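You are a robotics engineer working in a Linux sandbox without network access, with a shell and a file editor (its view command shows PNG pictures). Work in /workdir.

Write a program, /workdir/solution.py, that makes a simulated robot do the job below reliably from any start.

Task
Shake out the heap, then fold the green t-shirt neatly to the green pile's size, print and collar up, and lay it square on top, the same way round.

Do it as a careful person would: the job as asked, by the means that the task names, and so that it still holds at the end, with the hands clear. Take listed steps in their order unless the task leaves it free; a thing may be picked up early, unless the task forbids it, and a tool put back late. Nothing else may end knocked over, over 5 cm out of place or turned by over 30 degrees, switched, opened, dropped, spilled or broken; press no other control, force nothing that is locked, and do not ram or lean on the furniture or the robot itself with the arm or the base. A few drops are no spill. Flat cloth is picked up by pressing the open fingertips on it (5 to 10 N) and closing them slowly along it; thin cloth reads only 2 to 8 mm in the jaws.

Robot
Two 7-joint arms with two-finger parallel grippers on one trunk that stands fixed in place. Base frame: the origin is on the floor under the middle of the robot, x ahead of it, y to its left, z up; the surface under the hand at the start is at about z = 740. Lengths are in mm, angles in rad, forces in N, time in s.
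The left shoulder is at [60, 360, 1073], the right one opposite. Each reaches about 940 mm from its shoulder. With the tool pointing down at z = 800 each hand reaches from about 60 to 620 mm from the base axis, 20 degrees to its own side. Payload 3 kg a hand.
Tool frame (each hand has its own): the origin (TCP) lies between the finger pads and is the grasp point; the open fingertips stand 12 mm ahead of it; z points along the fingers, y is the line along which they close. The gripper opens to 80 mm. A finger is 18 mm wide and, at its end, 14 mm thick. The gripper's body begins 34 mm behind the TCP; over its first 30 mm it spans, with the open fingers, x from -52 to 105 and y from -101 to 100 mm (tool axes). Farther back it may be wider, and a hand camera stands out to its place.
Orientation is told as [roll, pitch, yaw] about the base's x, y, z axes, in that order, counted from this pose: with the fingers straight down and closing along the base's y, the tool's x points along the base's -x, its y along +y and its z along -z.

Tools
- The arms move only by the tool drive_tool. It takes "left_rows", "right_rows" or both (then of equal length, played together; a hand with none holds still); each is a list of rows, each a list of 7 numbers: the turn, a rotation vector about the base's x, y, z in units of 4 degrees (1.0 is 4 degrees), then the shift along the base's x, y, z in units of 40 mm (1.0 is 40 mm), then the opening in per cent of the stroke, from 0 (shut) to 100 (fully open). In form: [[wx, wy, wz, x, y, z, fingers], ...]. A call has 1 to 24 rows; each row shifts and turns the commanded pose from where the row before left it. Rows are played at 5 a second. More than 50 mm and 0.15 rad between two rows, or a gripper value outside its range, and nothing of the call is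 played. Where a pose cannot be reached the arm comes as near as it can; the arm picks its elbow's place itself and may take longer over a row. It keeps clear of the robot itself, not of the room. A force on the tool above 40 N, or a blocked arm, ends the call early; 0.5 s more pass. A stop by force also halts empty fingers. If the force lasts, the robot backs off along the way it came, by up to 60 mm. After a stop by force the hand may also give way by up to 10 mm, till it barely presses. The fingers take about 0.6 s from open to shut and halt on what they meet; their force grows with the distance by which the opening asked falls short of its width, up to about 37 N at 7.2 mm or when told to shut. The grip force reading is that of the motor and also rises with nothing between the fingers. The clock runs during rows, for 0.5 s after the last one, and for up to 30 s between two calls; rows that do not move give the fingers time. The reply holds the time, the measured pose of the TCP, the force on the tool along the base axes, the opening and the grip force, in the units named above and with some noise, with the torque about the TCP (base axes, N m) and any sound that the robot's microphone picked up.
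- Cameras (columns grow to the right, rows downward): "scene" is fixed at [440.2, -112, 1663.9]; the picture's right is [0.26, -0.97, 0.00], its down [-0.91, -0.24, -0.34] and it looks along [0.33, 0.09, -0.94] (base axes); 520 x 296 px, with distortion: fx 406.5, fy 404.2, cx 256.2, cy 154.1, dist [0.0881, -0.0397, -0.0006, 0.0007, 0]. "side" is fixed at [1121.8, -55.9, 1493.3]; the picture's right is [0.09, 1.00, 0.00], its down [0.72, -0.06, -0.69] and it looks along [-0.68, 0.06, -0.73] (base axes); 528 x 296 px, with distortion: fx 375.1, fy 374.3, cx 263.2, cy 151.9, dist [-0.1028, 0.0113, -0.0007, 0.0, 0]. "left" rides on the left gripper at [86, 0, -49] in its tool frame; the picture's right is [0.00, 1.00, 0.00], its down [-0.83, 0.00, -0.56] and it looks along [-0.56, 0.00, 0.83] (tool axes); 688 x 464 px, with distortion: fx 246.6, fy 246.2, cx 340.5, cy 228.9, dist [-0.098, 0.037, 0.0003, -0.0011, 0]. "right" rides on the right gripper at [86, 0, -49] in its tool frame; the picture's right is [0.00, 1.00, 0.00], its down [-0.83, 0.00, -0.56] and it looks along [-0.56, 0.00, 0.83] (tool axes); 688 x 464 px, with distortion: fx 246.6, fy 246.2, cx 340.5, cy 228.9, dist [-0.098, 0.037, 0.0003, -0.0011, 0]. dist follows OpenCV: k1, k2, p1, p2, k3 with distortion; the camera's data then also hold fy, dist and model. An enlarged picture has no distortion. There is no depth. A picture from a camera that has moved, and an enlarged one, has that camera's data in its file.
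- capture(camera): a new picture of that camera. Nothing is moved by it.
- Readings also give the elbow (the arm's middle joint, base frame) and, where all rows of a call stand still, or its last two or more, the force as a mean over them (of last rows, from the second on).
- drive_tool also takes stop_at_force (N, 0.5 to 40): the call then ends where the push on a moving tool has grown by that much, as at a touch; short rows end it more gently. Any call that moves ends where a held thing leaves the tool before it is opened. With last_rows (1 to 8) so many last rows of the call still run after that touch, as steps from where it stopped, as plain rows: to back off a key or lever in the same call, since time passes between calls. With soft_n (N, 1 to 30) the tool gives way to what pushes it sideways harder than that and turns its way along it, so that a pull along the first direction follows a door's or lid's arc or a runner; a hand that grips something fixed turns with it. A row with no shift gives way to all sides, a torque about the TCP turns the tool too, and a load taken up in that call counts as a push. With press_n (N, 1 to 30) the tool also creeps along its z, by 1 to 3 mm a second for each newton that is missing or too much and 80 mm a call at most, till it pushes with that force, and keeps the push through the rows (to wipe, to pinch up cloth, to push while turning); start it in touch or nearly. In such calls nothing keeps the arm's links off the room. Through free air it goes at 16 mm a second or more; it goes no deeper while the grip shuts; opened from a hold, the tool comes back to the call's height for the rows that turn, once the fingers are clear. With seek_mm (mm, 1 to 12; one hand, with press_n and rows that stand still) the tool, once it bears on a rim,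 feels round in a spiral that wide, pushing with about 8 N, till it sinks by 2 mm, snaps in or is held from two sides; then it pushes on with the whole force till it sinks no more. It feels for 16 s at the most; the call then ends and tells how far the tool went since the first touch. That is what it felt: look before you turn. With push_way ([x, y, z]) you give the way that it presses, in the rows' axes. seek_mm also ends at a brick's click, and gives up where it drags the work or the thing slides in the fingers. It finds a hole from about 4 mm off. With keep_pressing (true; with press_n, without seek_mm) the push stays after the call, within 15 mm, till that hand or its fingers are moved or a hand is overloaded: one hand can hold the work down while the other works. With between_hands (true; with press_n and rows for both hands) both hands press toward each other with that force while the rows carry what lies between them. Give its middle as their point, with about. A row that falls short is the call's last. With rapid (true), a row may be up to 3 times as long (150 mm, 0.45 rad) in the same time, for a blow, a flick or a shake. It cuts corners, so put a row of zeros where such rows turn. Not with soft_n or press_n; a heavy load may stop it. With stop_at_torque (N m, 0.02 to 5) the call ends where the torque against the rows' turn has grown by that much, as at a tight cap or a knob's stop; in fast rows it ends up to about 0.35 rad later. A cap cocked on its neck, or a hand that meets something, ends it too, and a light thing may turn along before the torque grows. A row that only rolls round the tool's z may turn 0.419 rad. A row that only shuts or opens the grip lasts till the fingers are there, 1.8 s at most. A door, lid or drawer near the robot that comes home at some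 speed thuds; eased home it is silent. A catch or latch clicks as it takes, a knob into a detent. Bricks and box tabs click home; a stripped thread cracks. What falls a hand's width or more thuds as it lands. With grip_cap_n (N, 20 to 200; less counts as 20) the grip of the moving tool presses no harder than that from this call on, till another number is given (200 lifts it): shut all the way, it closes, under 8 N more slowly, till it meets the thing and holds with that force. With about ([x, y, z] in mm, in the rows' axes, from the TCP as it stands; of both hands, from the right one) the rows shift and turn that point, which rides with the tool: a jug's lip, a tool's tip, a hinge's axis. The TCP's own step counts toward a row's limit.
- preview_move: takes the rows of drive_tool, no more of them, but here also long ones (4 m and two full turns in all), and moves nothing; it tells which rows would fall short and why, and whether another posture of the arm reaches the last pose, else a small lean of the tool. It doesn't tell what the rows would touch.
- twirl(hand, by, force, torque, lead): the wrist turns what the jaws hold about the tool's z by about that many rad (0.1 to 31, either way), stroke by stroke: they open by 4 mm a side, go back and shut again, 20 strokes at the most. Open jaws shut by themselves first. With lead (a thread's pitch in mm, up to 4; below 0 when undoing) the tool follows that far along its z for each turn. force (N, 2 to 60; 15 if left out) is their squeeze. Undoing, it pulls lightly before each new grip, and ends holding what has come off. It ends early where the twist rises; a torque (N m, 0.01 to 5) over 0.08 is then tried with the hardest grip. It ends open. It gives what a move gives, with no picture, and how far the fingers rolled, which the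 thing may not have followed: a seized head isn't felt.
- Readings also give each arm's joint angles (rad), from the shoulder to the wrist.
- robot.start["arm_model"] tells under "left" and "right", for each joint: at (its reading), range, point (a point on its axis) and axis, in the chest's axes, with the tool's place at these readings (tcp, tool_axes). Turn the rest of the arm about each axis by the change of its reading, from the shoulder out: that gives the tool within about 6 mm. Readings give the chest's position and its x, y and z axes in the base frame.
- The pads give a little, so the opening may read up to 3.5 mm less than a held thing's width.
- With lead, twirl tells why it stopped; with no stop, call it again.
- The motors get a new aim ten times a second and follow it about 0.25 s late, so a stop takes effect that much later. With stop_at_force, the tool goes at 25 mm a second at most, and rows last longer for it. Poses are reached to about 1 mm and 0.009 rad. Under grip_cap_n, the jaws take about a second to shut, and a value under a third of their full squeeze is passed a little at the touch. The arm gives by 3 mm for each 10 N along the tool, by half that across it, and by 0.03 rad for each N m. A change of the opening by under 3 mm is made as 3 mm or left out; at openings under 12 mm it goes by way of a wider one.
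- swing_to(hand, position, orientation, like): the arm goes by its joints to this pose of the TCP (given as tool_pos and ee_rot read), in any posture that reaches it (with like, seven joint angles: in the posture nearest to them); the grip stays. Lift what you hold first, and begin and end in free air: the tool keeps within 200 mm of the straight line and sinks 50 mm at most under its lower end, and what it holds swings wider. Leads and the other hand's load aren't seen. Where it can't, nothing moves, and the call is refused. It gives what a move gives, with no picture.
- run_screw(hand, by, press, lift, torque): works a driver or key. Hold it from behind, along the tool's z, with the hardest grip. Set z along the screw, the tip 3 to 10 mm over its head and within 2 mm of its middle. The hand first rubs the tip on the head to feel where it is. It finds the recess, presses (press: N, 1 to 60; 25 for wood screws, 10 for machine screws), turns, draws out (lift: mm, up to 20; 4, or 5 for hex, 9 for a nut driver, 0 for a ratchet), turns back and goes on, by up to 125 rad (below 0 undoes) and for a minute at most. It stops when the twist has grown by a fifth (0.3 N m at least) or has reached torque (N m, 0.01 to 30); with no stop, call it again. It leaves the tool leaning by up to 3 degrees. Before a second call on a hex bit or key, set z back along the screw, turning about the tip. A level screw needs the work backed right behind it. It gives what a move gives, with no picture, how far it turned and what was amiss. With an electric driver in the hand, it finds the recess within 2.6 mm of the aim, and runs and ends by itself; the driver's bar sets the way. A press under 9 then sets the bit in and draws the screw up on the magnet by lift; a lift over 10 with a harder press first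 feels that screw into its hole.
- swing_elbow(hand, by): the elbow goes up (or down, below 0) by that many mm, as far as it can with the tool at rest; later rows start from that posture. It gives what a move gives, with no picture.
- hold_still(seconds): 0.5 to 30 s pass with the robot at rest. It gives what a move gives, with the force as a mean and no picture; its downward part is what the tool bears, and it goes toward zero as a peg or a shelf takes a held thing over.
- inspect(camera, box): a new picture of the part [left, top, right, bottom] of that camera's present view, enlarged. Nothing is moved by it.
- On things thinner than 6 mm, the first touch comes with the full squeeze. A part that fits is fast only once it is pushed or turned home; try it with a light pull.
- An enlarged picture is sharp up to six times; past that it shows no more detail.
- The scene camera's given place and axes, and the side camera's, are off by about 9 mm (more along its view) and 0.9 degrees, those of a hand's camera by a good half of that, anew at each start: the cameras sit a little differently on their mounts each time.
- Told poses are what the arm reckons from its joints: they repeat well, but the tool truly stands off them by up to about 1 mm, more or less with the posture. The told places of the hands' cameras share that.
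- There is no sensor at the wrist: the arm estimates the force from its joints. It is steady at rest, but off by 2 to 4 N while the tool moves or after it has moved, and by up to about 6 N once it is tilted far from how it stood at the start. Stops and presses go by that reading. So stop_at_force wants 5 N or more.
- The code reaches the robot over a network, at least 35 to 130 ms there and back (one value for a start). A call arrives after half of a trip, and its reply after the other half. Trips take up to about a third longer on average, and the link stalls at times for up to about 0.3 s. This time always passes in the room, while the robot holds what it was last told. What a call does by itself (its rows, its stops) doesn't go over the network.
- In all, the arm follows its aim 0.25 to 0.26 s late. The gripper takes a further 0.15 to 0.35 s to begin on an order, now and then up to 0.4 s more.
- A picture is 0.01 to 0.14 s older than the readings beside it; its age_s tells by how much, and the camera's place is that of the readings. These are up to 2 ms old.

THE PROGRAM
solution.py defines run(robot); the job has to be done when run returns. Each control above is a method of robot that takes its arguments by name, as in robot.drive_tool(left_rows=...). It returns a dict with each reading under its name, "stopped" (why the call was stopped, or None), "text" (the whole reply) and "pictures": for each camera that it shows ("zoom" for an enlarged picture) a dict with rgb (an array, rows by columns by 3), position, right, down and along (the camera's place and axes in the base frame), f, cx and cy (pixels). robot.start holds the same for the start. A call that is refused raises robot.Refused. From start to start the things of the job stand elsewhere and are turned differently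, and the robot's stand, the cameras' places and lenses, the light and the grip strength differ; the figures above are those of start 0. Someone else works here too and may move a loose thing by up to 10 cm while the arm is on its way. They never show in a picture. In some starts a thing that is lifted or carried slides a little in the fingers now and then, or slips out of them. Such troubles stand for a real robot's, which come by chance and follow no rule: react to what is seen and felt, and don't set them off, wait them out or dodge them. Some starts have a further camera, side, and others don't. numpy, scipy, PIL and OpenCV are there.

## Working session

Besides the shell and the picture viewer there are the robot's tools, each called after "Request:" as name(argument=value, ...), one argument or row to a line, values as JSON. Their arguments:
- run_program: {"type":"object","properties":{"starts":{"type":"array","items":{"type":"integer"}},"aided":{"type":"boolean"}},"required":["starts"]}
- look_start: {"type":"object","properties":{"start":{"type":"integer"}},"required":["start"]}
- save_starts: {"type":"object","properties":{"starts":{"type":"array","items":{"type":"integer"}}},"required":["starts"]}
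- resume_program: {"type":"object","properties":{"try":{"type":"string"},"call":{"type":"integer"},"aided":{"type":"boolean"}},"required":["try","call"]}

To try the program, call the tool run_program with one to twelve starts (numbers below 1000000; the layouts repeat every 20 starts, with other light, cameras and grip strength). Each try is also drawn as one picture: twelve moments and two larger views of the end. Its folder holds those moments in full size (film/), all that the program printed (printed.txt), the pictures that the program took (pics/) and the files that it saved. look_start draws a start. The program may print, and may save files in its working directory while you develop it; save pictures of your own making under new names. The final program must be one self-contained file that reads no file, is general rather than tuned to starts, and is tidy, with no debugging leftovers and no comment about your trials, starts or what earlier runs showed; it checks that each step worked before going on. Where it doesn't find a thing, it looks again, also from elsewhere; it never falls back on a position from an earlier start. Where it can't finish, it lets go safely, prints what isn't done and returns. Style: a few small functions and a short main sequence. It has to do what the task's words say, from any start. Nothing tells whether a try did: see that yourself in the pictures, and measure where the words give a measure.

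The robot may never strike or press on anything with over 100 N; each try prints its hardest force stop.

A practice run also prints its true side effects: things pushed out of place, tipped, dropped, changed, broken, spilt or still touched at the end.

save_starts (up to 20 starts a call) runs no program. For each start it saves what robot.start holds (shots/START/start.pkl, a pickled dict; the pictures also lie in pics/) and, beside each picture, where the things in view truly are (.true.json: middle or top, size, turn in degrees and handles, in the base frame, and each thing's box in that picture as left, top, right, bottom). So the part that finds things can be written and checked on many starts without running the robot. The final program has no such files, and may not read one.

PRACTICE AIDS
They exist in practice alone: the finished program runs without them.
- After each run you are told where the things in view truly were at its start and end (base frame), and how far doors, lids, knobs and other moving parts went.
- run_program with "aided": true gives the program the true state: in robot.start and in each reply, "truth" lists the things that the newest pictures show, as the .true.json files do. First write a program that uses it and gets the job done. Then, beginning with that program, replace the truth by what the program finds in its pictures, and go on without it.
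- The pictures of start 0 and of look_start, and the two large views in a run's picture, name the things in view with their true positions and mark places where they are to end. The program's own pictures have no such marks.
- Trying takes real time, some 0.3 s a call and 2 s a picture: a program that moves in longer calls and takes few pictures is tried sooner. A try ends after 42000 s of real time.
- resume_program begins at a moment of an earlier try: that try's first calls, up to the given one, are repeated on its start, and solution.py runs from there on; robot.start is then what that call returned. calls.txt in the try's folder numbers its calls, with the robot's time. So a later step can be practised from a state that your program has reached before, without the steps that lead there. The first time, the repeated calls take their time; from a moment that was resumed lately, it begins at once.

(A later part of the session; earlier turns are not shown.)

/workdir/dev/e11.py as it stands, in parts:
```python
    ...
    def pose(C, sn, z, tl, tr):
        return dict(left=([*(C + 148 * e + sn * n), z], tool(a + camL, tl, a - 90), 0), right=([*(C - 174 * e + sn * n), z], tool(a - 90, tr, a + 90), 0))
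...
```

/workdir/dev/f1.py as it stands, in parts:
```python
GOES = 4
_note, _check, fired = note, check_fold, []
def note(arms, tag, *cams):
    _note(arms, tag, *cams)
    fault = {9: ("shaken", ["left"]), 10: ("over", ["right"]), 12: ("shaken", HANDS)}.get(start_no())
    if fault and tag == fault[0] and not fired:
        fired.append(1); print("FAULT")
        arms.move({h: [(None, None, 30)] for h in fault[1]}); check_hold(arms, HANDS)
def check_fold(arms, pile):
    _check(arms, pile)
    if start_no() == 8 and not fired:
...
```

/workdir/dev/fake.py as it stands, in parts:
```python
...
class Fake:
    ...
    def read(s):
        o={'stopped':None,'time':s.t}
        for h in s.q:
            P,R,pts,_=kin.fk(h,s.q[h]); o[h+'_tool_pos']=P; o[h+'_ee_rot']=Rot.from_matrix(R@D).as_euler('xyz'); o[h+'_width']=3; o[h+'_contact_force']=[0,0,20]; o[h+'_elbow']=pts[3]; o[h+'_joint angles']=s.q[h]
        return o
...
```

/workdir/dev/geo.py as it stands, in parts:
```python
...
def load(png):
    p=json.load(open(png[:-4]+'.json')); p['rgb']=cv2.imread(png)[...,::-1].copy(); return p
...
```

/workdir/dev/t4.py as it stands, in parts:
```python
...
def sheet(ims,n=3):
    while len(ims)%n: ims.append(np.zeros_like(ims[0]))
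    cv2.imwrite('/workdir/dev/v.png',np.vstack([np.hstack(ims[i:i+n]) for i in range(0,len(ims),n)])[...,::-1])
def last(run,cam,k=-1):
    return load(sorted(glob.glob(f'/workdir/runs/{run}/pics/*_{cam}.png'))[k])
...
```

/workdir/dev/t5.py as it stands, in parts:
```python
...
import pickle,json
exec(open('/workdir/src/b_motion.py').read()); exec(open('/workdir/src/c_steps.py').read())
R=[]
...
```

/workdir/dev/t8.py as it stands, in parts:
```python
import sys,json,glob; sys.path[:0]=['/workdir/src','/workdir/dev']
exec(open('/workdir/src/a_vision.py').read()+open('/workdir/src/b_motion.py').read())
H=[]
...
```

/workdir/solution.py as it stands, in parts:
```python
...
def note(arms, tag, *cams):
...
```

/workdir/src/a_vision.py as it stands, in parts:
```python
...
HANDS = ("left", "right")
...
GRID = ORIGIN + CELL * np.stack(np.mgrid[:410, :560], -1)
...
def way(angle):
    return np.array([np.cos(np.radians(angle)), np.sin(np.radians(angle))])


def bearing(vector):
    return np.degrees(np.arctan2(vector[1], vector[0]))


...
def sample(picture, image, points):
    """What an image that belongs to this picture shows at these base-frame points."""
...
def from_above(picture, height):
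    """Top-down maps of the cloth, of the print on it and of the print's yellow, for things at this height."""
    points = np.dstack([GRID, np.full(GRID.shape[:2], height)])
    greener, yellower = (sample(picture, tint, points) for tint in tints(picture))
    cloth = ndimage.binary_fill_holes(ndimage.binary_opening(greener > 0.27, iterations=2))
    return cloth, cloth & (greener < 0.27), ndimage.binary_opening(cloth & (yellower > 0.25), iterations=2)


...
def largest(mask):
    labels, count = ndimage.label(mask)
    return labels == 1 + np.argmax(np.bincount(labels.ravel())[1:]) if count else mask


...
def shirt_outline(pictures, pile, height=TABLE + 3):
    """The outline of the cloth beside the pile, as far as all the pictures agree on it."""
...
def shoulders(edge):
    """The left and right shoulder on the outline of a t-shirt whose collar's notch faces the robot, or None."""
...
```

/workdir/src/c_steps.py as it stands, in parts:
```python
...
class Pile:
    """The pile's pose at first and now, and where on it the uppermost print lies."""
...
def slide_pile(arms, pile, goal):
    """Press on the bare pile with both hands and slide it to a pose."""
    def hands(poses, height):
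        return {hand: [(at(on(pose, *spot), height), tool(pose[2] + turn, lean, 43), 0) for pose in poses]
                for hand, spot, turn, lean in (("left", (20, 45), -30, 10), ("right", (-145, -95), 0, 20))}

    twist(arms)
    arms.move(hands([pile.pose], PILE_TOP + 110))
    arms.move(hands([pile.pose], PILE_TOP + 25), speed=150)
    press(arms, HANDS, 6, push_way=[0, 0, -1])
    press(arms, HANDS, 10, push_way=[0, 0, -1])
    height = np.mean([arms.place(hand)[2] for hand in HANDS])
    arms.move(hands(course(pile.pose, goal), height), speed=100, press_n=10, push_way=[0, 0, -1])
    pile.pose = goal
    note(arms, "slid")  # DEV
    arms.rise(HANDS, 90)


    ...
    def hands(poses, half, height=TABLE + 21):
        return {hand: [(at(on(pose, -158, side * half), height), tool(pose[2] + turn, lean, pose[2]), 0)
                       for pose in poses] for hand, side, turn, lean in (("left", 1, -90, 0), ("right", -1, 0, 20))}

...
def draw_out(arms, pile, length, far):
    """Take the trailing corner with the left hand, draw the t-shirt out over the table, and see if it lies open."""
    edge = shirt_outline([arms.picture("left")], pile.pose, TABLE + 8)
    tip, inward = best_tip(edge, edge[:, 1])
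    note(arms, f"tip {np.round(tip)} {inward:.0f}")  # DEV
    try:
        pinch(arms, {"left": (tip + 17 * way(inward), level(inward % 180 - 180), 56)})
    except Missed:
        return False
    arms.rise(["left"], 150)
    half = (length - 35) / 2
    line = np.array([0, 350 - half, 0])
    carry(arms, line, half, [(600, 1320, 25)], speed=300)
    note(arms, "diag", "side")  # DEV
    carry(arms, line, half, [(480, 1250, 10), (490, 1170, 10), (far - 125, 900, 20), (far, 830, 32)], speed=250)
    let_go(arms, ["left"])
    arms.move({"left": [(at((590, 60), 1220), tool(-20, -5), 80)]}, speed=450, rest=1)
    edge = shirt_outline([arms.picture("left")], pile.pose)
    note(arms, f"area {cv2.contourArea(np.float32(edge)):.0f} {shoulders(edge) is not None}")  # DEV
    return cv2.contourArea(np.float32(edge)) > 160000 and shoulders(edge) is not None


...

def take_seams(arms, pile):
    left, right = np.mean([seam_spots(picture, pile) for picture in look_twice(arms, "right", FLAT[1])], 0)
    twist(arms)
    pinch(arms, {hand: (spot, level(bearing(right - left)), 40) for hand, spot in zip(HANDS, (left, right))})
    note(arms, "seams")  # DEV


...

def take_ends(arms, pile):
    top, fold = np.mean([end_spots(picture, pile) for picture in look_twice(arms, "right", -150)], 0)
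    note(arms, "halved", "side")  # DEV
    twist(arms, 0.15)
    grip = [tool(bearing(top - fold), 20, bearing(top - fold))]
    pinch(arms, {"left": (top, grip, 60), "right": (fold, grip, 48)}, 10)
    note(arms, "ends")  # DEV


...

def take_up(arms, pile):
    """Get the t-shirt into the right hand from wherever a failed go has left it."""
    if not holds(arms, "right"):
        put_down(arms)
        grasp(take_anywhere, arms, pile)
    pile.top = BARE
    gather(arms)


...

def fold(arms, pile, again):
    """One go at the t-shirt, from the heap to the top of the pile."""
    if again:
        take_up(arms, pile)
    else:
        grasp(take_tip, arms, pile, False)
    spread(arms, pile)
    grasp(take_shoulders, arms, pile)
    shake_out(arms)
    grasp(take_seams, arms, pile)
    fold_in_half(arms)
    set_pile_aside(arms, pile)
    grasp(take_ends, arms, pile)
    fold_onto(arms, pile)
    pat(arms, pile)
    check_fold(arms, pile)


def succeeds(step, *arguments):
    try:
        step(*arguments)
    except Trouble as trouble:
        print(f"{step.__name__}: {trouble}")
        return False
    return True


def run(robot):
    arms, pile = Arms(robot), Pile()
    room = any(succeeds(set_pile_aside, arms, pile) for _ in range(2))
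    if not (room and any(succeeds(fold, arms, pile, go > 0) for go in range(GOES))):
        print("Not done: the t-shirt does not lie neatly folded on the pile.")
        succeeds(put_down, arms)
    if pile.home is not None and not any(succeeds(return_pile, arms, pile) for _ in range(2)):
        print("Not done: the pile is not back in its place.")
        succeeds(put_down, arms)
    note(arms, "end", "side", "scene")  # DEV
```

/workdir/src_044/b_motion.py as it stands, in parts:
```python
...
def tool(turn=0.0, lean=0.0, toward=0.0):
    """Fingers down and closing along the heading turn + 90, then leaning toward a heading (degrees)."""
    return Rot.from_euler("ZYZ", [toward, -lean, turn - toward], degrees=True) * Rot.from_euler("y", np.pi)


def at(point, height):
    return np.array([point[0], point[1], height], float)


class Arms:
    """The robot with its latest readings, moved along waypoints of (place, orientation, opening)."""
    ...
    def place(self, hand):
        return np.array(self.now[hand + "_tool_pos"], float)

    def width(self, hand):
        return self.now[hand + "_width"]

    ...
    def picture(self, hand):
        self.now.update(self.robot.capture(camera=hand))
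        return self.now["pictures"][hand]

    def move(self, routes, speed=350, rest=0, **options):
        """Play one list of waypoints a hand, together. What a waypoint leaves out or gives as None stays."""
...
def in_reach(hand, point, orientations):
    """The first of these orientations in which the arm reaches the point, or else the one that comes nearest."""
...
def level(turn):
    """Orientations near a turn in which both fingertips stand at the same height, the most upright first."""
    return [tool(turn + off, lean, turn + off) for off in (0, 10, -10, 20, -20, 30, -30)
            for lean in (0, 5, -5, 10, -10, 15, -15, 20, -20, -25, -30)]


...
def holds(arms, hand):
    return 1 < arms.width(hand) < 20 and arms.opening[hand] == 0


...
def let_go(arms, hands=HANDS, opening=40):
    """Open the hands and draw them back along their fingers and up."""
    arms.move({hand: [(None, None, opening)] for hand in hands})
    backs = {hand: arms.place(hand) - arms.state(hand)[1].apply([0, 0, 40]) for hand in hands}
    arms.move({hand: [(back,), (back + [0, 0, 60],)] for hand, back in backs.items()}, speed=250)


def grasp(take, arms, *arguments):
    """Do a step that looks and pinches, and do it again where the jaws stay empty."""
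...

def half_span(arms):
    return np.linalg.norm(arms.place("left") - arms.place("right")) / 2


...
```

View /workdir/dev/v.png

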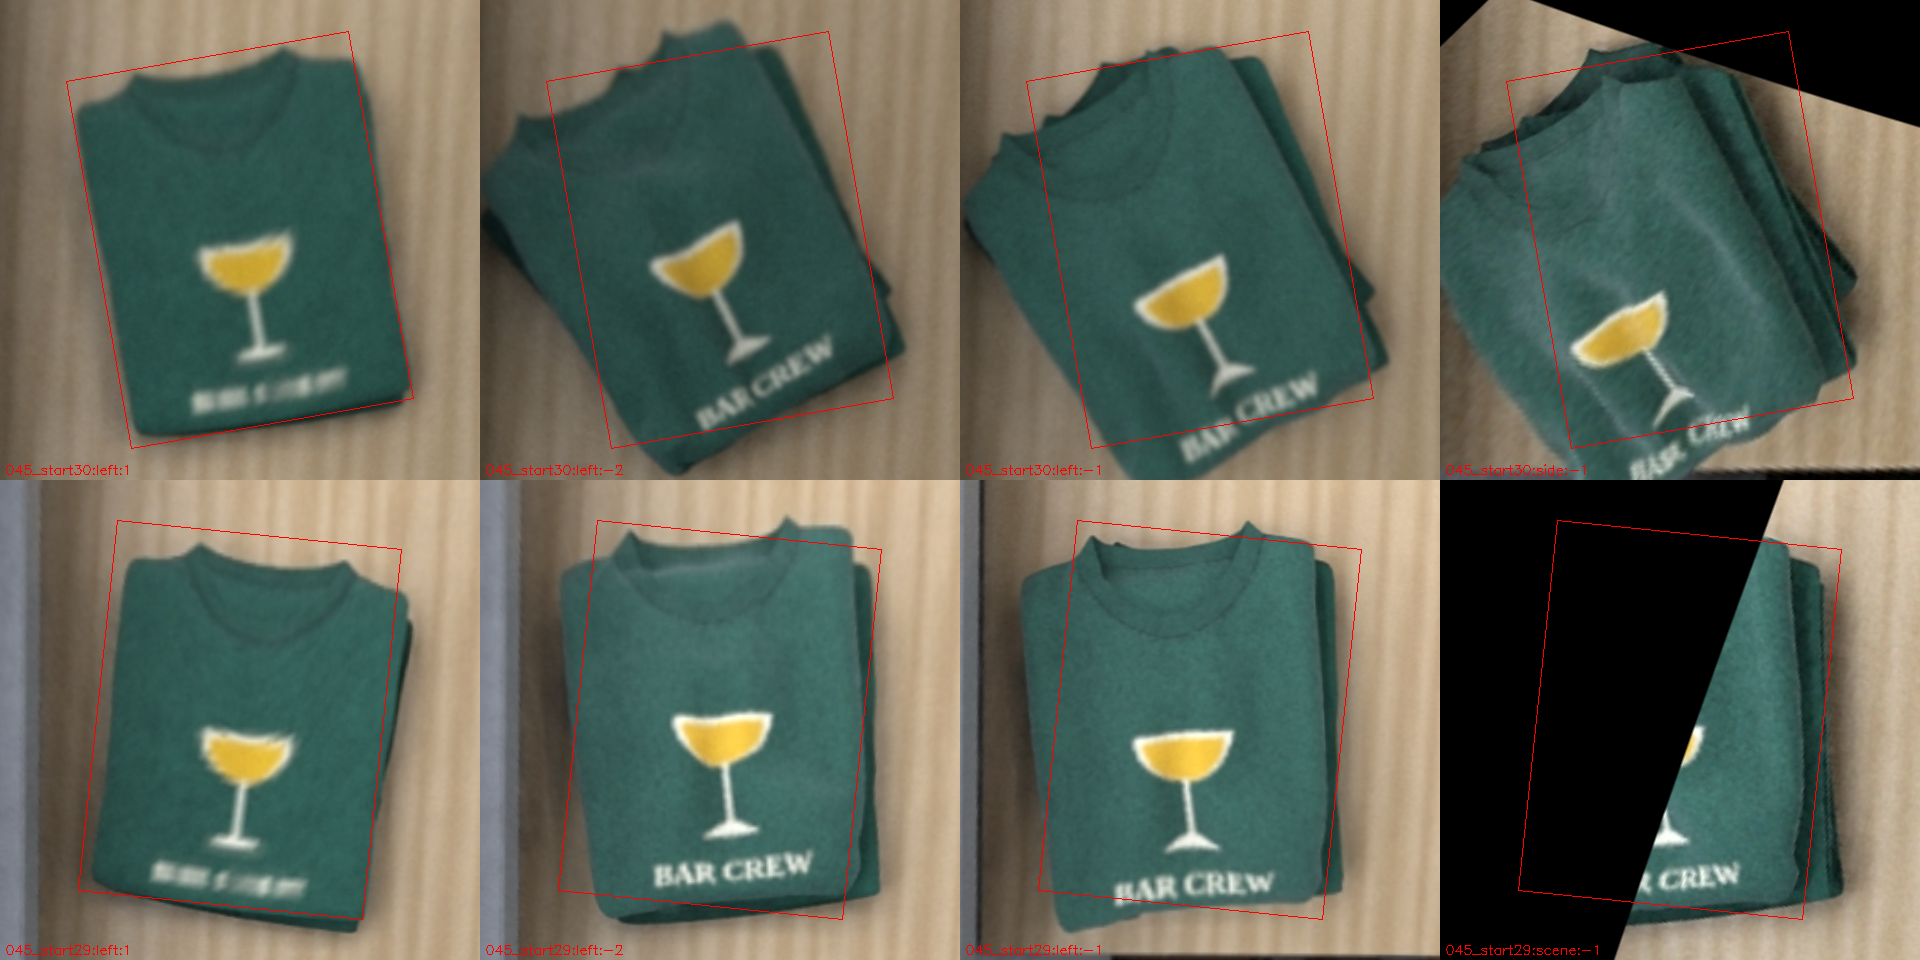

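```bash
cd /workdir; rm -rf src_045; cp -r src src_045; python - <<'E'
import re
p='src/c_steps.py'; s=open(p).read()
def rep(a,b):
    global s
    assert s.count(a)==1,(a,s.count(a)); s=s.replace(a,b)
rep('"""Press on the bare pile with both hands and slide it to a pose."""','"""Press on the bare pile with both hands and slide it to a pose, slowly, so that its layers stay together."""')
rep('height), speed=100, press_n=10, push_way=[0, 0, -1])','height), speed=29, press_n=10, push_way=[0, 0, -1])')
rep('''    let_go(arms, ["left"])
    arms.move({"left": [(), (at((590, 250), 1220), tool(0, -5), 80)],
               "right": [(at(arms.place("right"), 1150),), (at((700, -330), 1150), tool(0, 15))]})
''','''    x, y, _ = arms.place("right")
    let_go(arms, ["left"])
    arms.move({"left": [(), (at((590, 250), 1220), tool(0, -5), 80)],
               "right": [(at((x, min(y, -100)), 1150),), (at((700, -330), 1150), tool(0, 15))]})
''')
rep('''def take_seams(arms, pile):
''','''def take_seams(arms, pile):
    """Pinch both side seams of the flat t-shirt."""
''')
rep('''def take_ends(arms, pile):
''','''def take_ends(arms, pile):
    """Pinch the doubled t-shirt at both ends of the line of its next fold."""
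''')
rep('''def take_up(arms, pile):
    """Get the t-shirt into the right hand from wherever a failed go has left it."""
    if not holds(arms, "right"):
''','''def take_up(arms, pile, afresh):
    """Get the t-shirt into the right hand from wherever a failed go has left it."""
    if afresh or not holds(arms, "right"):
''')
rep('''def fold(arms, pile, again):
    """One go at the t-shirt, from the heap to the top of the pile."""
    if again:
        take_up(arms, pile)
    else:
        grasp(take_tip, arms, pile, False)
''','''GOES = 4


def fold(arms, pile, go):
    """One go at the t-shirt, from the heap to the top of the pile."""
    if go == 0:
        grasp(take_tip, arms, pile, False)
    else:
        take_up(arms, pile, afresh=go % 2 == 0)
''')
rep('succeeds(fold, arms, pile, go > 0)','succeeds(fold, arms, pile, go)')
rep('''def succeeds(step, *arguments):
''','''def succeeds(step, *arguments):
    """Do a step and tell whether it worked; print why, where it didn't."""
''')
open(p,'w').write(s)
p='src/b_motion.py'; s=open(p).read()
rep('''def half_span(arms):
''','''def half_span(arms):
    """Half the distance between the hands."""
''')
open(p,'w').write(s)
E
cat > dev/final.sh <<'E'
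#!/bin/bash
cd /workdir; cat src/a_vision.py src/b_motion.py src/c_steps.py | grep -v '# DEV$' > solution.py
python -m pyflakes solution.py 2>/dev/null; python -c "import ast;ast.parse(open('/workdir/solution.py').read())"; grep -n "note(\|DEV\|truth" solution.py; wc -l solution.py; awk 'length>120' solution.py | wc -l
E
bash dev/final.sh; cat dev/vf.py; cat dev/vo.py; cat dev/fake.py | head -30
```

```text
730 solution.py
0
import cv2,numpy as np,glob,sys,re
from t4 import *
rows=[]
for d in sorted(sum([glob.glob(f'../runs/{r}*') for r in sys.argv[1:]],[])):
    r=d[8:]; a=[]
    try:
        ps=[last(r,'left',k) for k in (-2,-1)]
        g0=np.mean([print_pose(p,807,np.array([780,300])) for p in ps],0)
    except Exception as e:
        print(r,e); continue
    for p in ps:
        g=print_pose(p,807,g0[:2]); c=np.r_[on(g,25,0),g[2]]
        A,L=np.mgrid[230:-230:-1.25,200:-200:-1.25]
        im=np.uint8(sample(p,p['rgb'],np.dstack([on(c,A,L),np.full(A.shape,797)])))[...,::-1].copy()
        cv2.rectangle(im,(int((200-143)/1.25),int((230-186)/1.25)),(int((200+143)/1.25),int((230+186)/1.25)),(0,0,255),1)
        a.append(im)
    cv2.putText(a[0],r,(3,14),0,0.5,(0,0,180),1)
    for cam in ('side',):
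        fs=sorted(glob.glob(f'{d}/pics/*_{cam}.png'))
        if len(fs)>1:
            p=load(fs[-1]); v=np.r_[g0[:2],790]-p['position']; u=p['cx']+p['f']*(v@p['right'])/(v@p['along']); w=p['cy']+p['f']*(v@p['down'])/(v@p['along'])
            a.append(cv2.resize(cv2.getRectSubPix(p['rgb'][...,::-1].copy(),(190,218),(float(u),float(w))),(320,368),interpolation=cv2.INTER_CUBIC))
        else: a.append(np.zeros_like(a[0]))
    rows.append(np.hstack(a))
if len(rows)%2: rows.append(np.zeros_like(rows[0]))
cv2.imwrite('v.png',np.uint8(np.clip(1.3*np.vstack([np.hstack(rows[i:i+2]) for i in range(0,len(rows),2)]),0,255)))
import cv2,numpy as np,glob,sys,re
from t4 import *
rows=[]
for d in sorted(sum([glob.glob(f'../runs/{r}*') for r in sys.argv[1:]],[])):
    r=d[8:]; a=[]
    ps=[load(f) for f in sorted(glob.glob(f'{d}/pics/*_left.png'))]
    # pairs of looks at the pile while aside
    ix=[i for i,p in enumerate(ps[:-1]) if abs(p['position'][1]-300)<3 and p['position'][0]<540 and ps[i+1]['position'][0]>700 and (g:=print_pose(p,790,np.array([590,300]))) is not None and abs(g[2]-80)<15]
    i0,i1=ix[-3],ix[-2]
    g=np.mean([print_pose(ps[i0+k],777,np.array([590,300])) for k in (0,1)],0); c=np.r_[on(g,38,0),g[2]]
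    A,L=np.mgrid[230:-230:-1.,200:-200:-1.]
    for k in (0,1):
        pts=lambda z: np.dstack([on(c,A,L),np.full(A.shape,z)])
        bare=np.uint8(sample(ps[i0+k],ps[i0+k]['rgb'],pts(772)))[...,::-1].copy()
        m=largest(ndimage.binary_fill_holes(sample(ps[i0+k],tints(ps[i0+k])[0],pts(772))>0.27))
        im=np.uint8(sample(ps[i1+k],ps[i1+k]['rgb'],pts(795)))[...,::-1].copy()
        im[m^ndimage.binary_erosion(m)]=(0,0,200)
        for j in range(-200,201,25): im[228:232,max(0,200+j-1):200+j]=200
        a.append(im)
    cv2.putText(a[0],r,(3,14),0,0.5,(0,0,180),1)
    rows.append(np.hstack(a))
if len(rows)%2: rows.append(np.zeros_like(rows[0]))
cv2.imwrite('v.png',np.uint8(np.clip(1.4*np.vstack([np.hstack(rows[i:i+2]) for i in range(0,len(rows),2)]),0,255)))
# kinematic dry run: a stand-in robot that follows rows with the arm model
import sys; sys.path[:0]=['/workdir/dev','/workdir']
import kin, numpy as np
from scipy.spatial.transform import Rotation as Rot
D=np.diag([-1.,1,-1])
class Fake:
    def __init__(s):
        s.q={h:np.array(kin.M[h]['at']) for h in('left','right')}; s.t=0
        s.c={h:list(kin.fk(h,s.q[h])[:2]) for h in s.q}; s.start=s.read()
    def read(s):
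        o={'stopped':None,'time':s.t}
        for h in s.q:
            P,R,pts,_=kin.fk(h,s.q[h]); o[h+'_tool_pos']=P; o[h+'_ee_rot']=Rot.from_matrix(R@D).as_euler('xyz'); o[h+'_width']=3; o[h+'_contact_force']=[0,0,20]; o[h+'_elbow']=pts[3]; o[h+'_joint angles']=s.q[h]
        return o
    def capture(s,camera): return {'pictures':{camera:None}}
    def drive_tool(s,**k):
        for h in s.q:
            if h+'_rows' not in k: continue
            P,R=kin.fk(h,s.q[h])[:2]; worst=(0,0,0); ym=0
            for r in k[h+'_rows']:
                P=P+np.array(r[3:6])*40; R=Rot.from_rotvec(np.array(r[:3])*4,degrees=True).as_matrix()@R
                s.q[h],e,a,pts=kin.ik(h,P,R,s.q[h],25); worst=max(worst,(round(e),round(a),tuple(np.round(P)))) if e>3 or a>3 else worst
            if worst[0] or worst[1]: print('   short',h,worst,np.round(s.q[h],2))
            n=len(k[h+'_rows'])
        s.t+=n/5+.5
        return s.read()
```

Request:
run_program(
  starts=[109,110,101,114],
)

```text
start 109: the program ran to its end; ended at 240 s after 129 calls; force stops 2, the hardest at 48 N; side effects: staff pile was pushed out of place; picture: runs/070_start109/film.png
truly, at the start (base frame, mm): green t-shirt middle [682.0, -188.0, 784.0], its own corners (two of the hem, then the upper outer ends) [[588.0, -195.0, 743.0], [692.0, -169.0, 742.0], [601.0, -313.0, 752.0], [613.0, -128.0, 741.0]], the middle of its top edge [791.0, -219.0, 744.0], 12% lying open; folded green t-shirt middle [735.0, 323.0, 769.0], turned -97.0 degrees; folded green t-shirt middle [738.0, 312.0, 749.0], turned -100.0 degrees
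truly, at the end (base frame, mm): green t-shirt middle [666.0, -130.0, 784.0], its own corners (two of the hem, then the upper outer ends) [[631.0, -124.0, 741.0], [735.0, -118.0, 741.0], [700.0, -75.0, 793.0], [581.0, -137.0, 741.0]], the middle of its top edge [650.0, -233.0, 757.0], 13% lying open
fold: a pinch took no cloth
fold: stopped in row 11 (left hand): the arm was blocked (forearm on something outside); the commanded pose is now the measured one
fold: stopped in row 1 (left hand): the arm was blocked (forearm on something outside); the commanded pose is now the measured one
fold: stopped in row 2 (left hand): the arm was blocked; the commanded pose is now the measured one
Not done: the t-shirt does not lie neatly folded on the pile.
put_down: stopped in row 2 (left hand): the arm was blocked; the commanded pose is now the measured one
return_pile: stopped in row 5 (left hand): the force on the tool passed its limit at 41 N (the readings are from after the stop); the commanded pose is now the measured one
return_pile: stopped in row 3 (left hand): the force on the tool passed its limit at 48 N (the readings are from after the stop); the commanded pose is now the measured one
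Not done: the pile is not back in its place.

start 110: the program ran to its end; ended at 320 s after 171 calls; force stops 0; side effects: none; picture: runs/070_start110/film.png
truly, at the start (base frame, mm): green t-shirt middle [698.0, -233.0, 784.0], its own corners (two of the hem, then the upper outer ends) [[792.0, -225.0, 743.0], [688.0, -251.0, 742.0], [779.0, -108.0, 752.0], [767.0, -292.0, 741.0]], the middle of its top edge [589.0, -201.0, 744.0], 12% lying open; folded green t-shirt middle [742.0, 262.0, 769.0], turned -80.0 degrees; folded green t-shirt middle [747.0, 264.0, 749.0], turned -83.0 degrees
truly, at the end (base frame, mm): green t-shirt middle [723.0, 271.0, 791.0], its own corners (two of the hem, then the upper outer ends) [[836.0, 331.0, 781.0], [862.0, 283.0, 784.0], [751.0, 340.0, 780.0], [795.0, 265.0, 788.0]], the middle of its top edge [895.0, 343.0, 781.0], 28% lying open

start 101: the program ran to its end; ended at 280 s after 144 calls; force stops 0; side effects: none; picture: runs/070_start101/film.png
truly, at the start (base frame, mm): green t-shirt middle [698.0, -233.0, 784.0], its own corners (two of the hem, then the upper outer ends) [[792.0, -225.0, 743.0], [688.0, -251.0, 742.0], [779.0, -108.0, 752.0], [767.0, -292.0, 741.0]], the middle of its top edge [589.0, -201.0, 744.0], 12% lying open; folded green t-shirt middle [781.0, 319.0, 769.0], turned -96.0 degrees; folded green t-shirt middle [785.0, 306.0, 749.0], turned -98.0 degrees
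truly, at the end (base frame, mm): green t-shirt middle [772.0, 339.0, 790.0], its own corners (two of the hem, then the upper outer ends) [[890.0, 368.0, 780.0], [918.0, 303.0, 781.0], [814.0, 399.0, 780.0], [843.0, 299.0, 795.0]], the middle of its top edge [958.0, 369.0, 781.0], 29% lying open

start 114: the program ran to its end; ended at 317 s after 159 calls; force stops 0; side effects: none; picture: runs/070_start114/film.png
truly, at the start (base frame, mm): green t-shirt middle [698.0, -233.0, 784.0], its own corners (two of the hem, then the upper outer ends) [[792.0, -225.0, 743.0], [688.0, -251.0, 742.0], [779.0, -108.0, 752.0], [767.0, -292.0, 741.0]], the middle of its top edge [589.0, -201.0, 744.0], 12% lying open; folded green t-shirt middle [723.0, 273.0, 769.0], turned -82.0 degrees; folded green t-shirt middle [727.0, 274.0, 749.0], turned -84.0 degrees
truly, at the end (base frame, mm): green t-shirt middle [704.0, 275.0, 791.0], its own corners (two of the hem, then the upper outer ends) [[817.0, 328.0, 781.0], [853.0, 276.0, 780.0], [736.0, 345.0, 780.0], [773.0, 264.0, 798.0]], the middle of its top edge [877.0, 339.0, 781.0], 29% lying open
```

```bash
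cd /workdir; cat runs/070_start109/printed.txt; cat runs/070_start109/calls.txt | awk '{printf "%s:%s:%s ", $1,$2,substr($4,1,1)}'; echo; ls runs/070_start109/pics | grep png | tr '\n' ' '; for r in 110 101 114; do echo; echo == $r; cat runs/070_start$r/printed.txt; done
```

```text
fold: a pinch took no cloth
fold: stopped in row 11 (left hand): the arm was blocked (forearm on something outside); the commanded pose is now the measured one
fold: stopped in row 1 (left hand): the arm was blocked (forearm on something outside); the commanded pose is now the measured one
fold: stopped in row 2 (left hand): the arm was blocked; the commanded pose is now the measured one
Not done: the t-shirt does not lie neatly folded on the pile.
put_down: stopped in row 2 (left hand): the arm was blocked; the commanded pose is now the measured one
return_pile: stopped in row 5 (left hand): the force on the tool passed its limit at 41 N (the readings are from after the stop); the commanded pose is now the measured one
return_pile: stopped in row 3 (left hand): the force on the tool passed its limit at 48 N (the readings are from after the stop); the commanded pose is now the measured one
Not done: the pile is not back in its place.
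1:1.2:d 2:1.3:c 3:3.9:d 4:4.0:c 5:6.5:d 6:9.2:d 7:10.6:d 8:11.8:d 9:13.0:d 10:14.2:d 11:15.4:d 12:20.8:d 13:26.2:d 14:31.6:d 15:35.2:d 16:37.0:d 17:39.4:d 18:39.5:c 19:42.8:d 20:42.9:c 21:45.4:d 22:46.6:d 23:46.7:c 24:49.4:d 25:49.5:c 26:51.9:d 27:52.0:c 28:56.6:d 29:58.8:d 30:59.8:d 31:61.0:d 32:62.2:d 33:63.9:d 34:66.0:d 35:69.8:d 36:69.9:c 37:70.8:d 38:70.9:c 39:73.2:d 40:77.0:d 41:77.1:c 42:79.0:d 43:80.0:d 44:81.2:d 45:82.4:d 46:84.4:d 47:86.0:d 48:89.0:d 49:93.1:d 50:94.3:d 51:95.7:d 52:97.9:d 53:98.0:c 54:99.3:d 55:100.3:d 56:102.5:d 57:102.6:c 58:106.5:d 59:108.9:d 60:109.9:d 61:111.1:d 62:112.7:d 63:115.2:d 64:116.6:d 65:118.7:d 66:118.8:c 67:122.3:d 68:124.9:d 69:126.0:d 70:127.2:d 71:128.5:d 72:129.9:d 73:131.8:d 74:133.0:d 75:135.1:d 76:135.2:c 77:138.5:d 78:139.8:d 79:141.1:d 80:142.3:d 81:143.9:d 82:145.5:d 83:146.9:d 84:149.8:d 85:153.8:d 86:158.2:d 87:159.6:d 88:160.4:d 89:161.2:d 90:162.1:d 91:162.9:d 92:163.8:d 93:165.8:d 94:165.9:c 95:168.5:d 96:168.6:c 97:171.2:d 98:175.9:d 99:180.3:d 100:185.1:d 101:187.6:d 102:190.4:d 103:192.2:d 104:193.2:d 105:195.0:d 106:199.5:d 107:200.5:d 108:202.2:d 109:204.2:d 110:204.3:c 111:207.7:d 112:207.8:c 113:210.2:d 114:214.0:d 115:216.2:d 116:218.0:d 117:219.5:d 118:221.5:d 119:221.6:c 120:224.2:d 121:224.3:c 122:226.8:d 123:230.3:d 124:232.5:d 125:234.3:d 126:235.3:d 127:236.7:d 128:238.2:d 129:240.2:d 
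000_left.png 000_right.png 000_scene.png 000_side.png 002_left.png 004_left.png 024_left.png 027_left.png 030_right.png 033_right.png 035_left.png 047_left.png 049_left.png 053_left.png 068_left.png 073_right.png 085_right.png 097_right.png 118_left.png 121_left.png 138_left.png 140_left.png 148_left.png 150_left.png 
== 110

== 101

== 114
```

View /workdir/runs/070_start109/film.png

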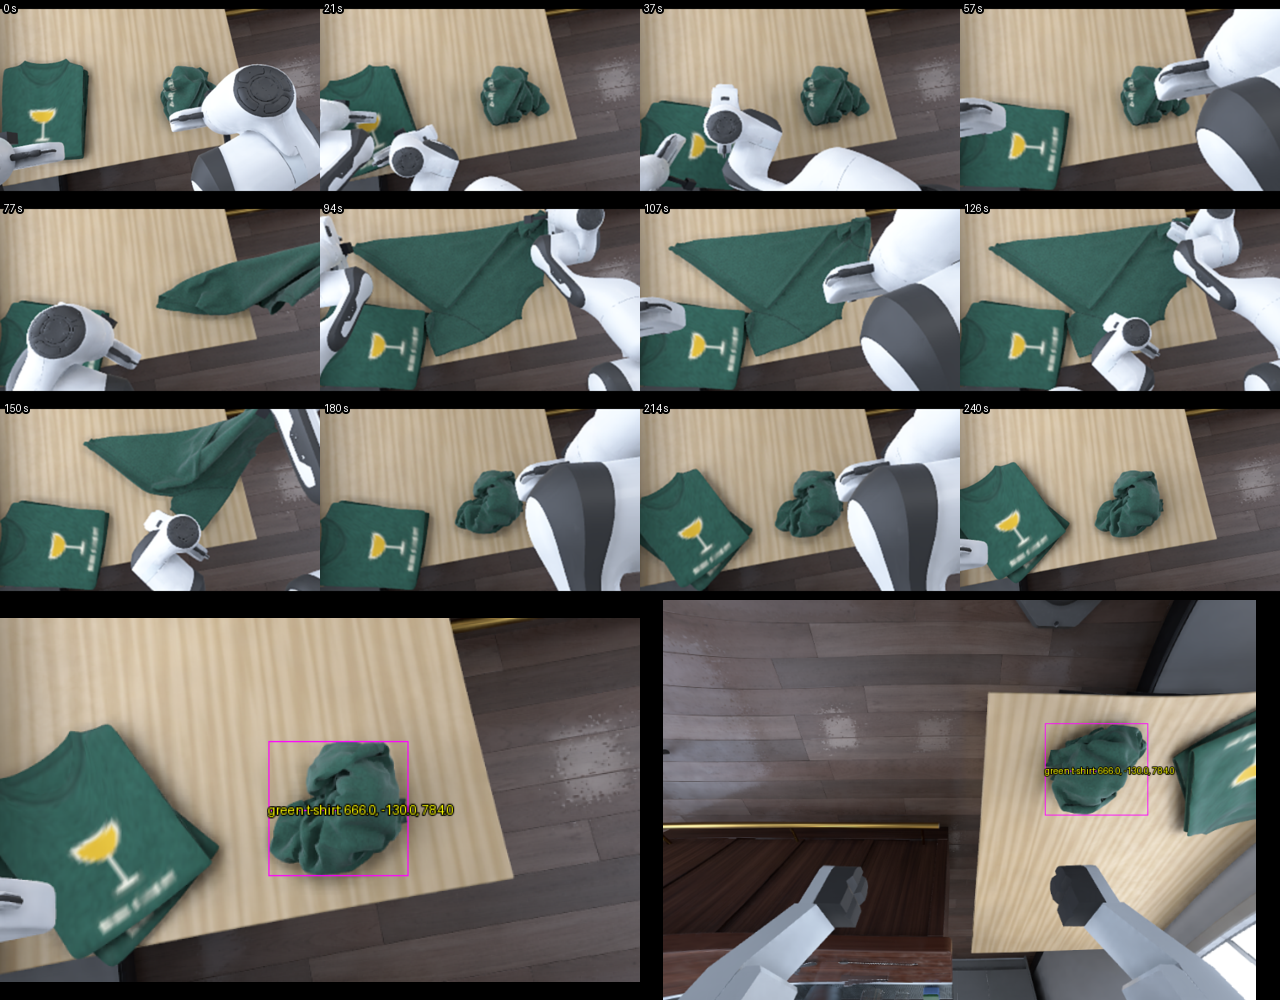

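```bash
cd /workdir/dev; cat > v109.py <<'E'
from t4 import *
exec(open('/workdir/src/b_motion.py').read())
ims=[]
for k in (1+2,4,5):
    p=last('070_start109','right',k)
    pile=np.array([590,320,79.])
    e=shirt_outline([p],pile); f=shoulders(e); print(k,np.round(f))
    turn=bearing(f[1]-f[0]); pts=[q+8*way(turn+90) for q in f]
    for h,q in zip(HANDS,pts): print(h,np.round(q),np.round(in_reach(h,at(q,755),level(turn)).apply([0,0,1]),2), round(turn))
    g=np.stack(np.mgrid[1000:450:-1,100:-480:-1],-1)
    im=np.uint8(np.clip(1.3*sample(p,p['rgb'],np.dstack([g,np.full(g.shape[:2],743.)])),0,255)).copy()
    for q in pts:
        for s in (-1,1):
            c=q+s*27*way(turn+90); cv2.circle(im,(int(100-c[1]),int(1000-c[0])),7,(255,0,0),1)
    ims.append(im)
sheet(ims,3)
E
python v109.py
```

```text
3 [[ 544.  -91.]
 [ 828. -378.]]
left [549. -85.] [ 0. -0. -1.] -45
right [ 833. -372.] [ 0. -0. -1.] -45
4 [[ 541. -101.]
 [ 827. -382.]]
left [547. -95.] [ 0. -0. -1.] -44
right [ 833. -376.] [ 0. -0. -1.] -44
5 [[ 535. -108.]
 [ 826. -386.]]
left [ 540. -102.] [ 0. -0. -1.] -44
right [ 832. -380.] [ 0. -0. -1.] -44
```

View /workdir/dev/v.png

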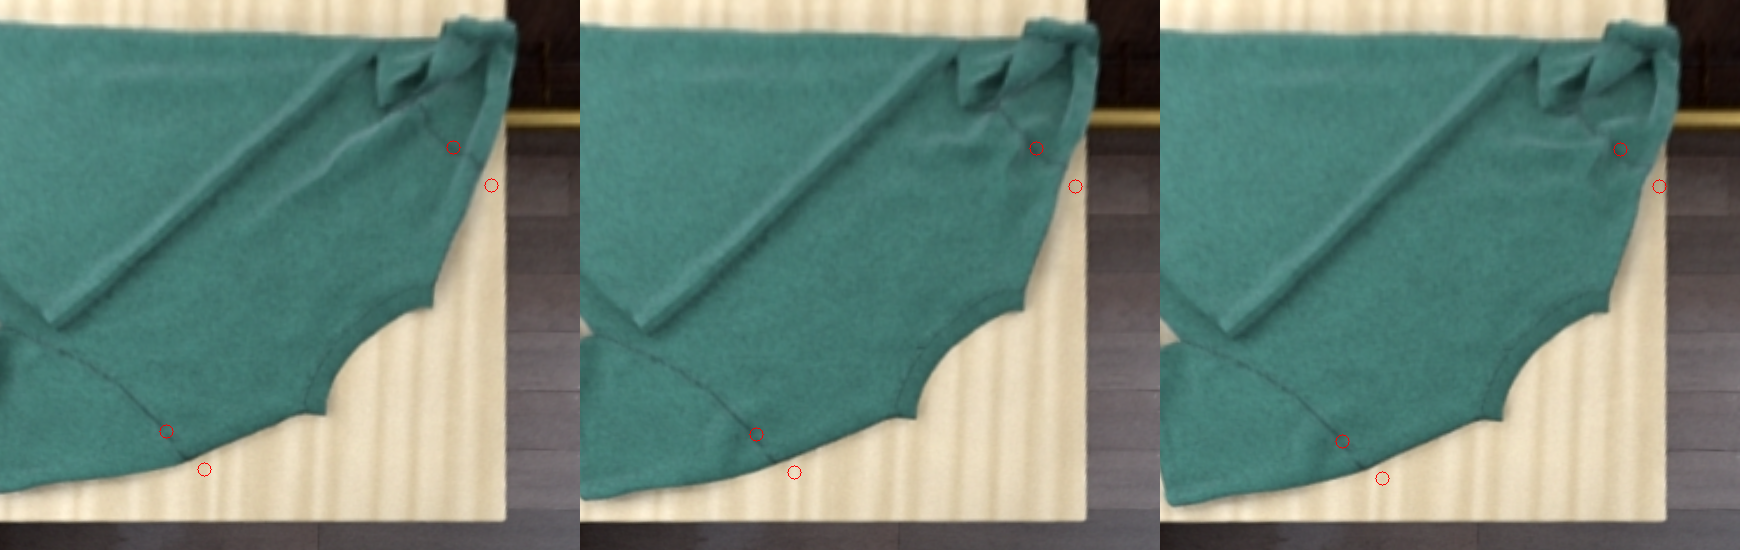

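```bash
cd /workdir/dev; cat > v109b.py <<'E'
from t4 import *
import os
pile=np.array([590,320,79.])
# table corner seen by the single right view: true (495,-400)?
for r in ['070_start109','070_start110','070_start101','070_start114','043_start0','043_start3','043_start6','043_start7','044_start8','044_start9','044_start10','044_start12']:
    ps=[load(f) for f in sorted(glob.glob(f'../runs/{r}/pics/*_right.png'))]
    a,b=ps[1],ps[2]
    out=[]
    ma,mb=[GRID[largest(from_above(p,755)[0]&(GRID[...,1]<30))].mean(0) for p in (a,b)]
    p=ps[3]; f=shoulders(shirt_outline([p],pile))
    g=np.stack(np.mgrid[470:520:.5,-380:-330:1],-1); v=sample(p,p['rgb'][...,0],np.dstack([g,np.full(g.shape[:2],740.)])).mean(1); ex=470+.5*np.argmax(np.diff(v))
    g=np.stack(np.mgrid[520:570:1,-430:-370:.5],-1); v=sample(p,p['rgb'][...,0],np.dstack([g,np.full(g.shape[:2],740.)])).mean(0); ey=-430+.5*np.argmax(np.diff(v))
    print(r,'edge',ex,ey,'half diff',np.round((ma-mb)/2),np.round(f).tolist() if f else None)
E
python v109b.py; cd ..; cat > dev/e18.py <<'E'
def run(robot):
    arms, pile = Arms(robot), Pile()
    pile.pose = np.array([590, 320, 79.])
    for h in HANDS: print(h, arms.place(h), arms.now[h + "_contact_force"], arms.width(h), arms.now[h + "_joint angles"], arms.now[h + "_elbow"])
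    arms.picture("left"); arms.picture("right")
    arms.move({hand: [(None, None, 0)] for hand in HANDS}, press_n=7)
    for h in HANDS: print(h, arms.place(h), arms.now[h + "_contact_force"], arms.width(h))
    arms.picture("left"); arms.picture("right")
E
bash dev/mk.sh src/a_vision.py src/b_motion.py src/c_steps.py dev/hooks.py dev/e18.py
```

```text
070_start109 edge 479.0 -406.5 half diff [-2.  1.] [[544.0, -91.0], [828.0, -378.0]]
070_start110 edge 488.0 -407.5 half diff [ 5. -5.] [[567.0, -79.0], [841.0, -366.0]]
070_start101 edge 486.5 -408.5 half diff [ 3. -1.] [[555.0, -92.0], [841.0, -372.0]]
070_start114 edge 481.0 -389.5 half diff [-1. 13.] [[546.0, -55.0], [817.0, -350.0]]
043_start0 edge 488.5 -397.0 half diff [2. 2.] [[558.0, -79.0], [835.0, -368.0]]
043_start3 edge 485.0 -400.5 half diff [2. 6.] [[551.0, -74.0], [827.0, -362.0]]
043_start6 edge 485.5 -396.0 half diff [-0.  6.] [[584.0, -41.0], [838.0, -352.0]]
043_start7 edge 499.0 -398.0 half diff [15.  6.] [[567.0, -89.0], [853.0, -373.0]]
044_start8 edge 488.0 -403.5 half diff [ 5. -1.] [[564.0, -77.0], [835.0, -373.0]]
044_start9 edge 489.5 -401.5 half diff [ 5. -1.] [[553.0, -82.0], [833.0, -364.0]]
044_start10 edge 495.0 -404.5 half diff [16.  1.] [[555.0, -102.0], [845.0, -384.0]]
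044_start12 edge 494.0 -406.0 half diff [10. -1.] [[548.0, -100.0], [839.0, -383.0]]
```

Request:
resume_program(
  try="070_start109",
  call=61,
  aided=true,
)

```text
start 109: the program ran to its end; ended at 113 s after 5 calls; force stops 0; side effects: staff pile was pushed out of place; staff tee is still touched; picture: runs/071_start109/film.png
truly, at the start (base frame, mm): green t-shirt middle [682.0, -188.0, 784.0], its own corners (two of the hem, then the upper outer ends) [[588.0, -195.0, 743.0], [692.0, -169.0, 742.0], [601.0, -313.0, 752.0], [613.0, -128.0, 741.0]], the middle of its top edge [791.0, -219.0, 744.0], 12% lying open; folded green t-shirt middle [735.0, 323.0, 769.0], turned -97.0 degrees; folded green t-shirt middle [738.0, 312.0, 749.0], turned -100.0 degrees
truly, at the end (base frame, mm): green t-shirt middle [814.0, -61.0, 745.0], its own corners (two of the hem, then the upper outer ends) [[967.0, 357.0, 742.0], [670.0, 24.0, 746.0], [938.0, -370.0, 778.0], [513.0, 66.0, 749.0]], the middle of its top edge [663.0, -273.0, 742.0], 65% lying open; folded green t-shirt middle [599.0, 320.0, 749.0], turned -18.0 degrees; folded green t-shirt middle [597.0, 319.0, 769.0], turned -15.0 degrees
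left [549.6 -85.4 754.6] [0.1, -0.4, 4.8] 40.0 [0.579, 0.827, 0.168, 1.71, -0.216, 0.623, 0.079] [293.2, 190.8, 1226.9]
right [ 835.2 -372.4  754.3] [-0.6, -0.9, 6.6] 40.0 [-0.159, 1.21, 0.244, 0.986, -0.269, 0.965, 0.878] [383.0, -391.1, 1110.1]
left [550.7 -85.  754.6] [0.4, 0.4, 7.8] 0.0
right [ 835.6 -370.9  754.7] [0.3, 1.7, 8.1] 2.6
```

```bash
cd /workdir; ls runs/071_start109/pics; python - <<'E'
import cv2,glob,numpy as np
fs=sorted(glob.glob('/workdir/runs/071_start109/pics/*.png'))
fs=[f for f in fs if 'left' in f or 'right' in f][-4:]
print(fs)
ims=[cv2.resize(cv2.imread(f)[140:400,190:500],None,fx=2.4,fy=2.4,interpolation=cv2.INTER_CUBIC) for f in fs]
cv2.imwrite('/workdir/dev/v.png',np.uint8(np.clip(1.3*np.vstack([np.hstack(ims[:2]),np.hstack(ims[2:])]),0,255)))
E
```

```text
080_left.json
080_left.png
081_right.json
081_right.png
084_left.json
084_left.png
085_right.json
085_right.png
['/workdir/runs/071_start109/pics/080_left.png', '/workdir/runs/071_start109/pics/081_right.png', '/workdir/runs/071_start109/pics/084_left.png', '/workdir/runs/071_start109/pics/085_right.png']
```

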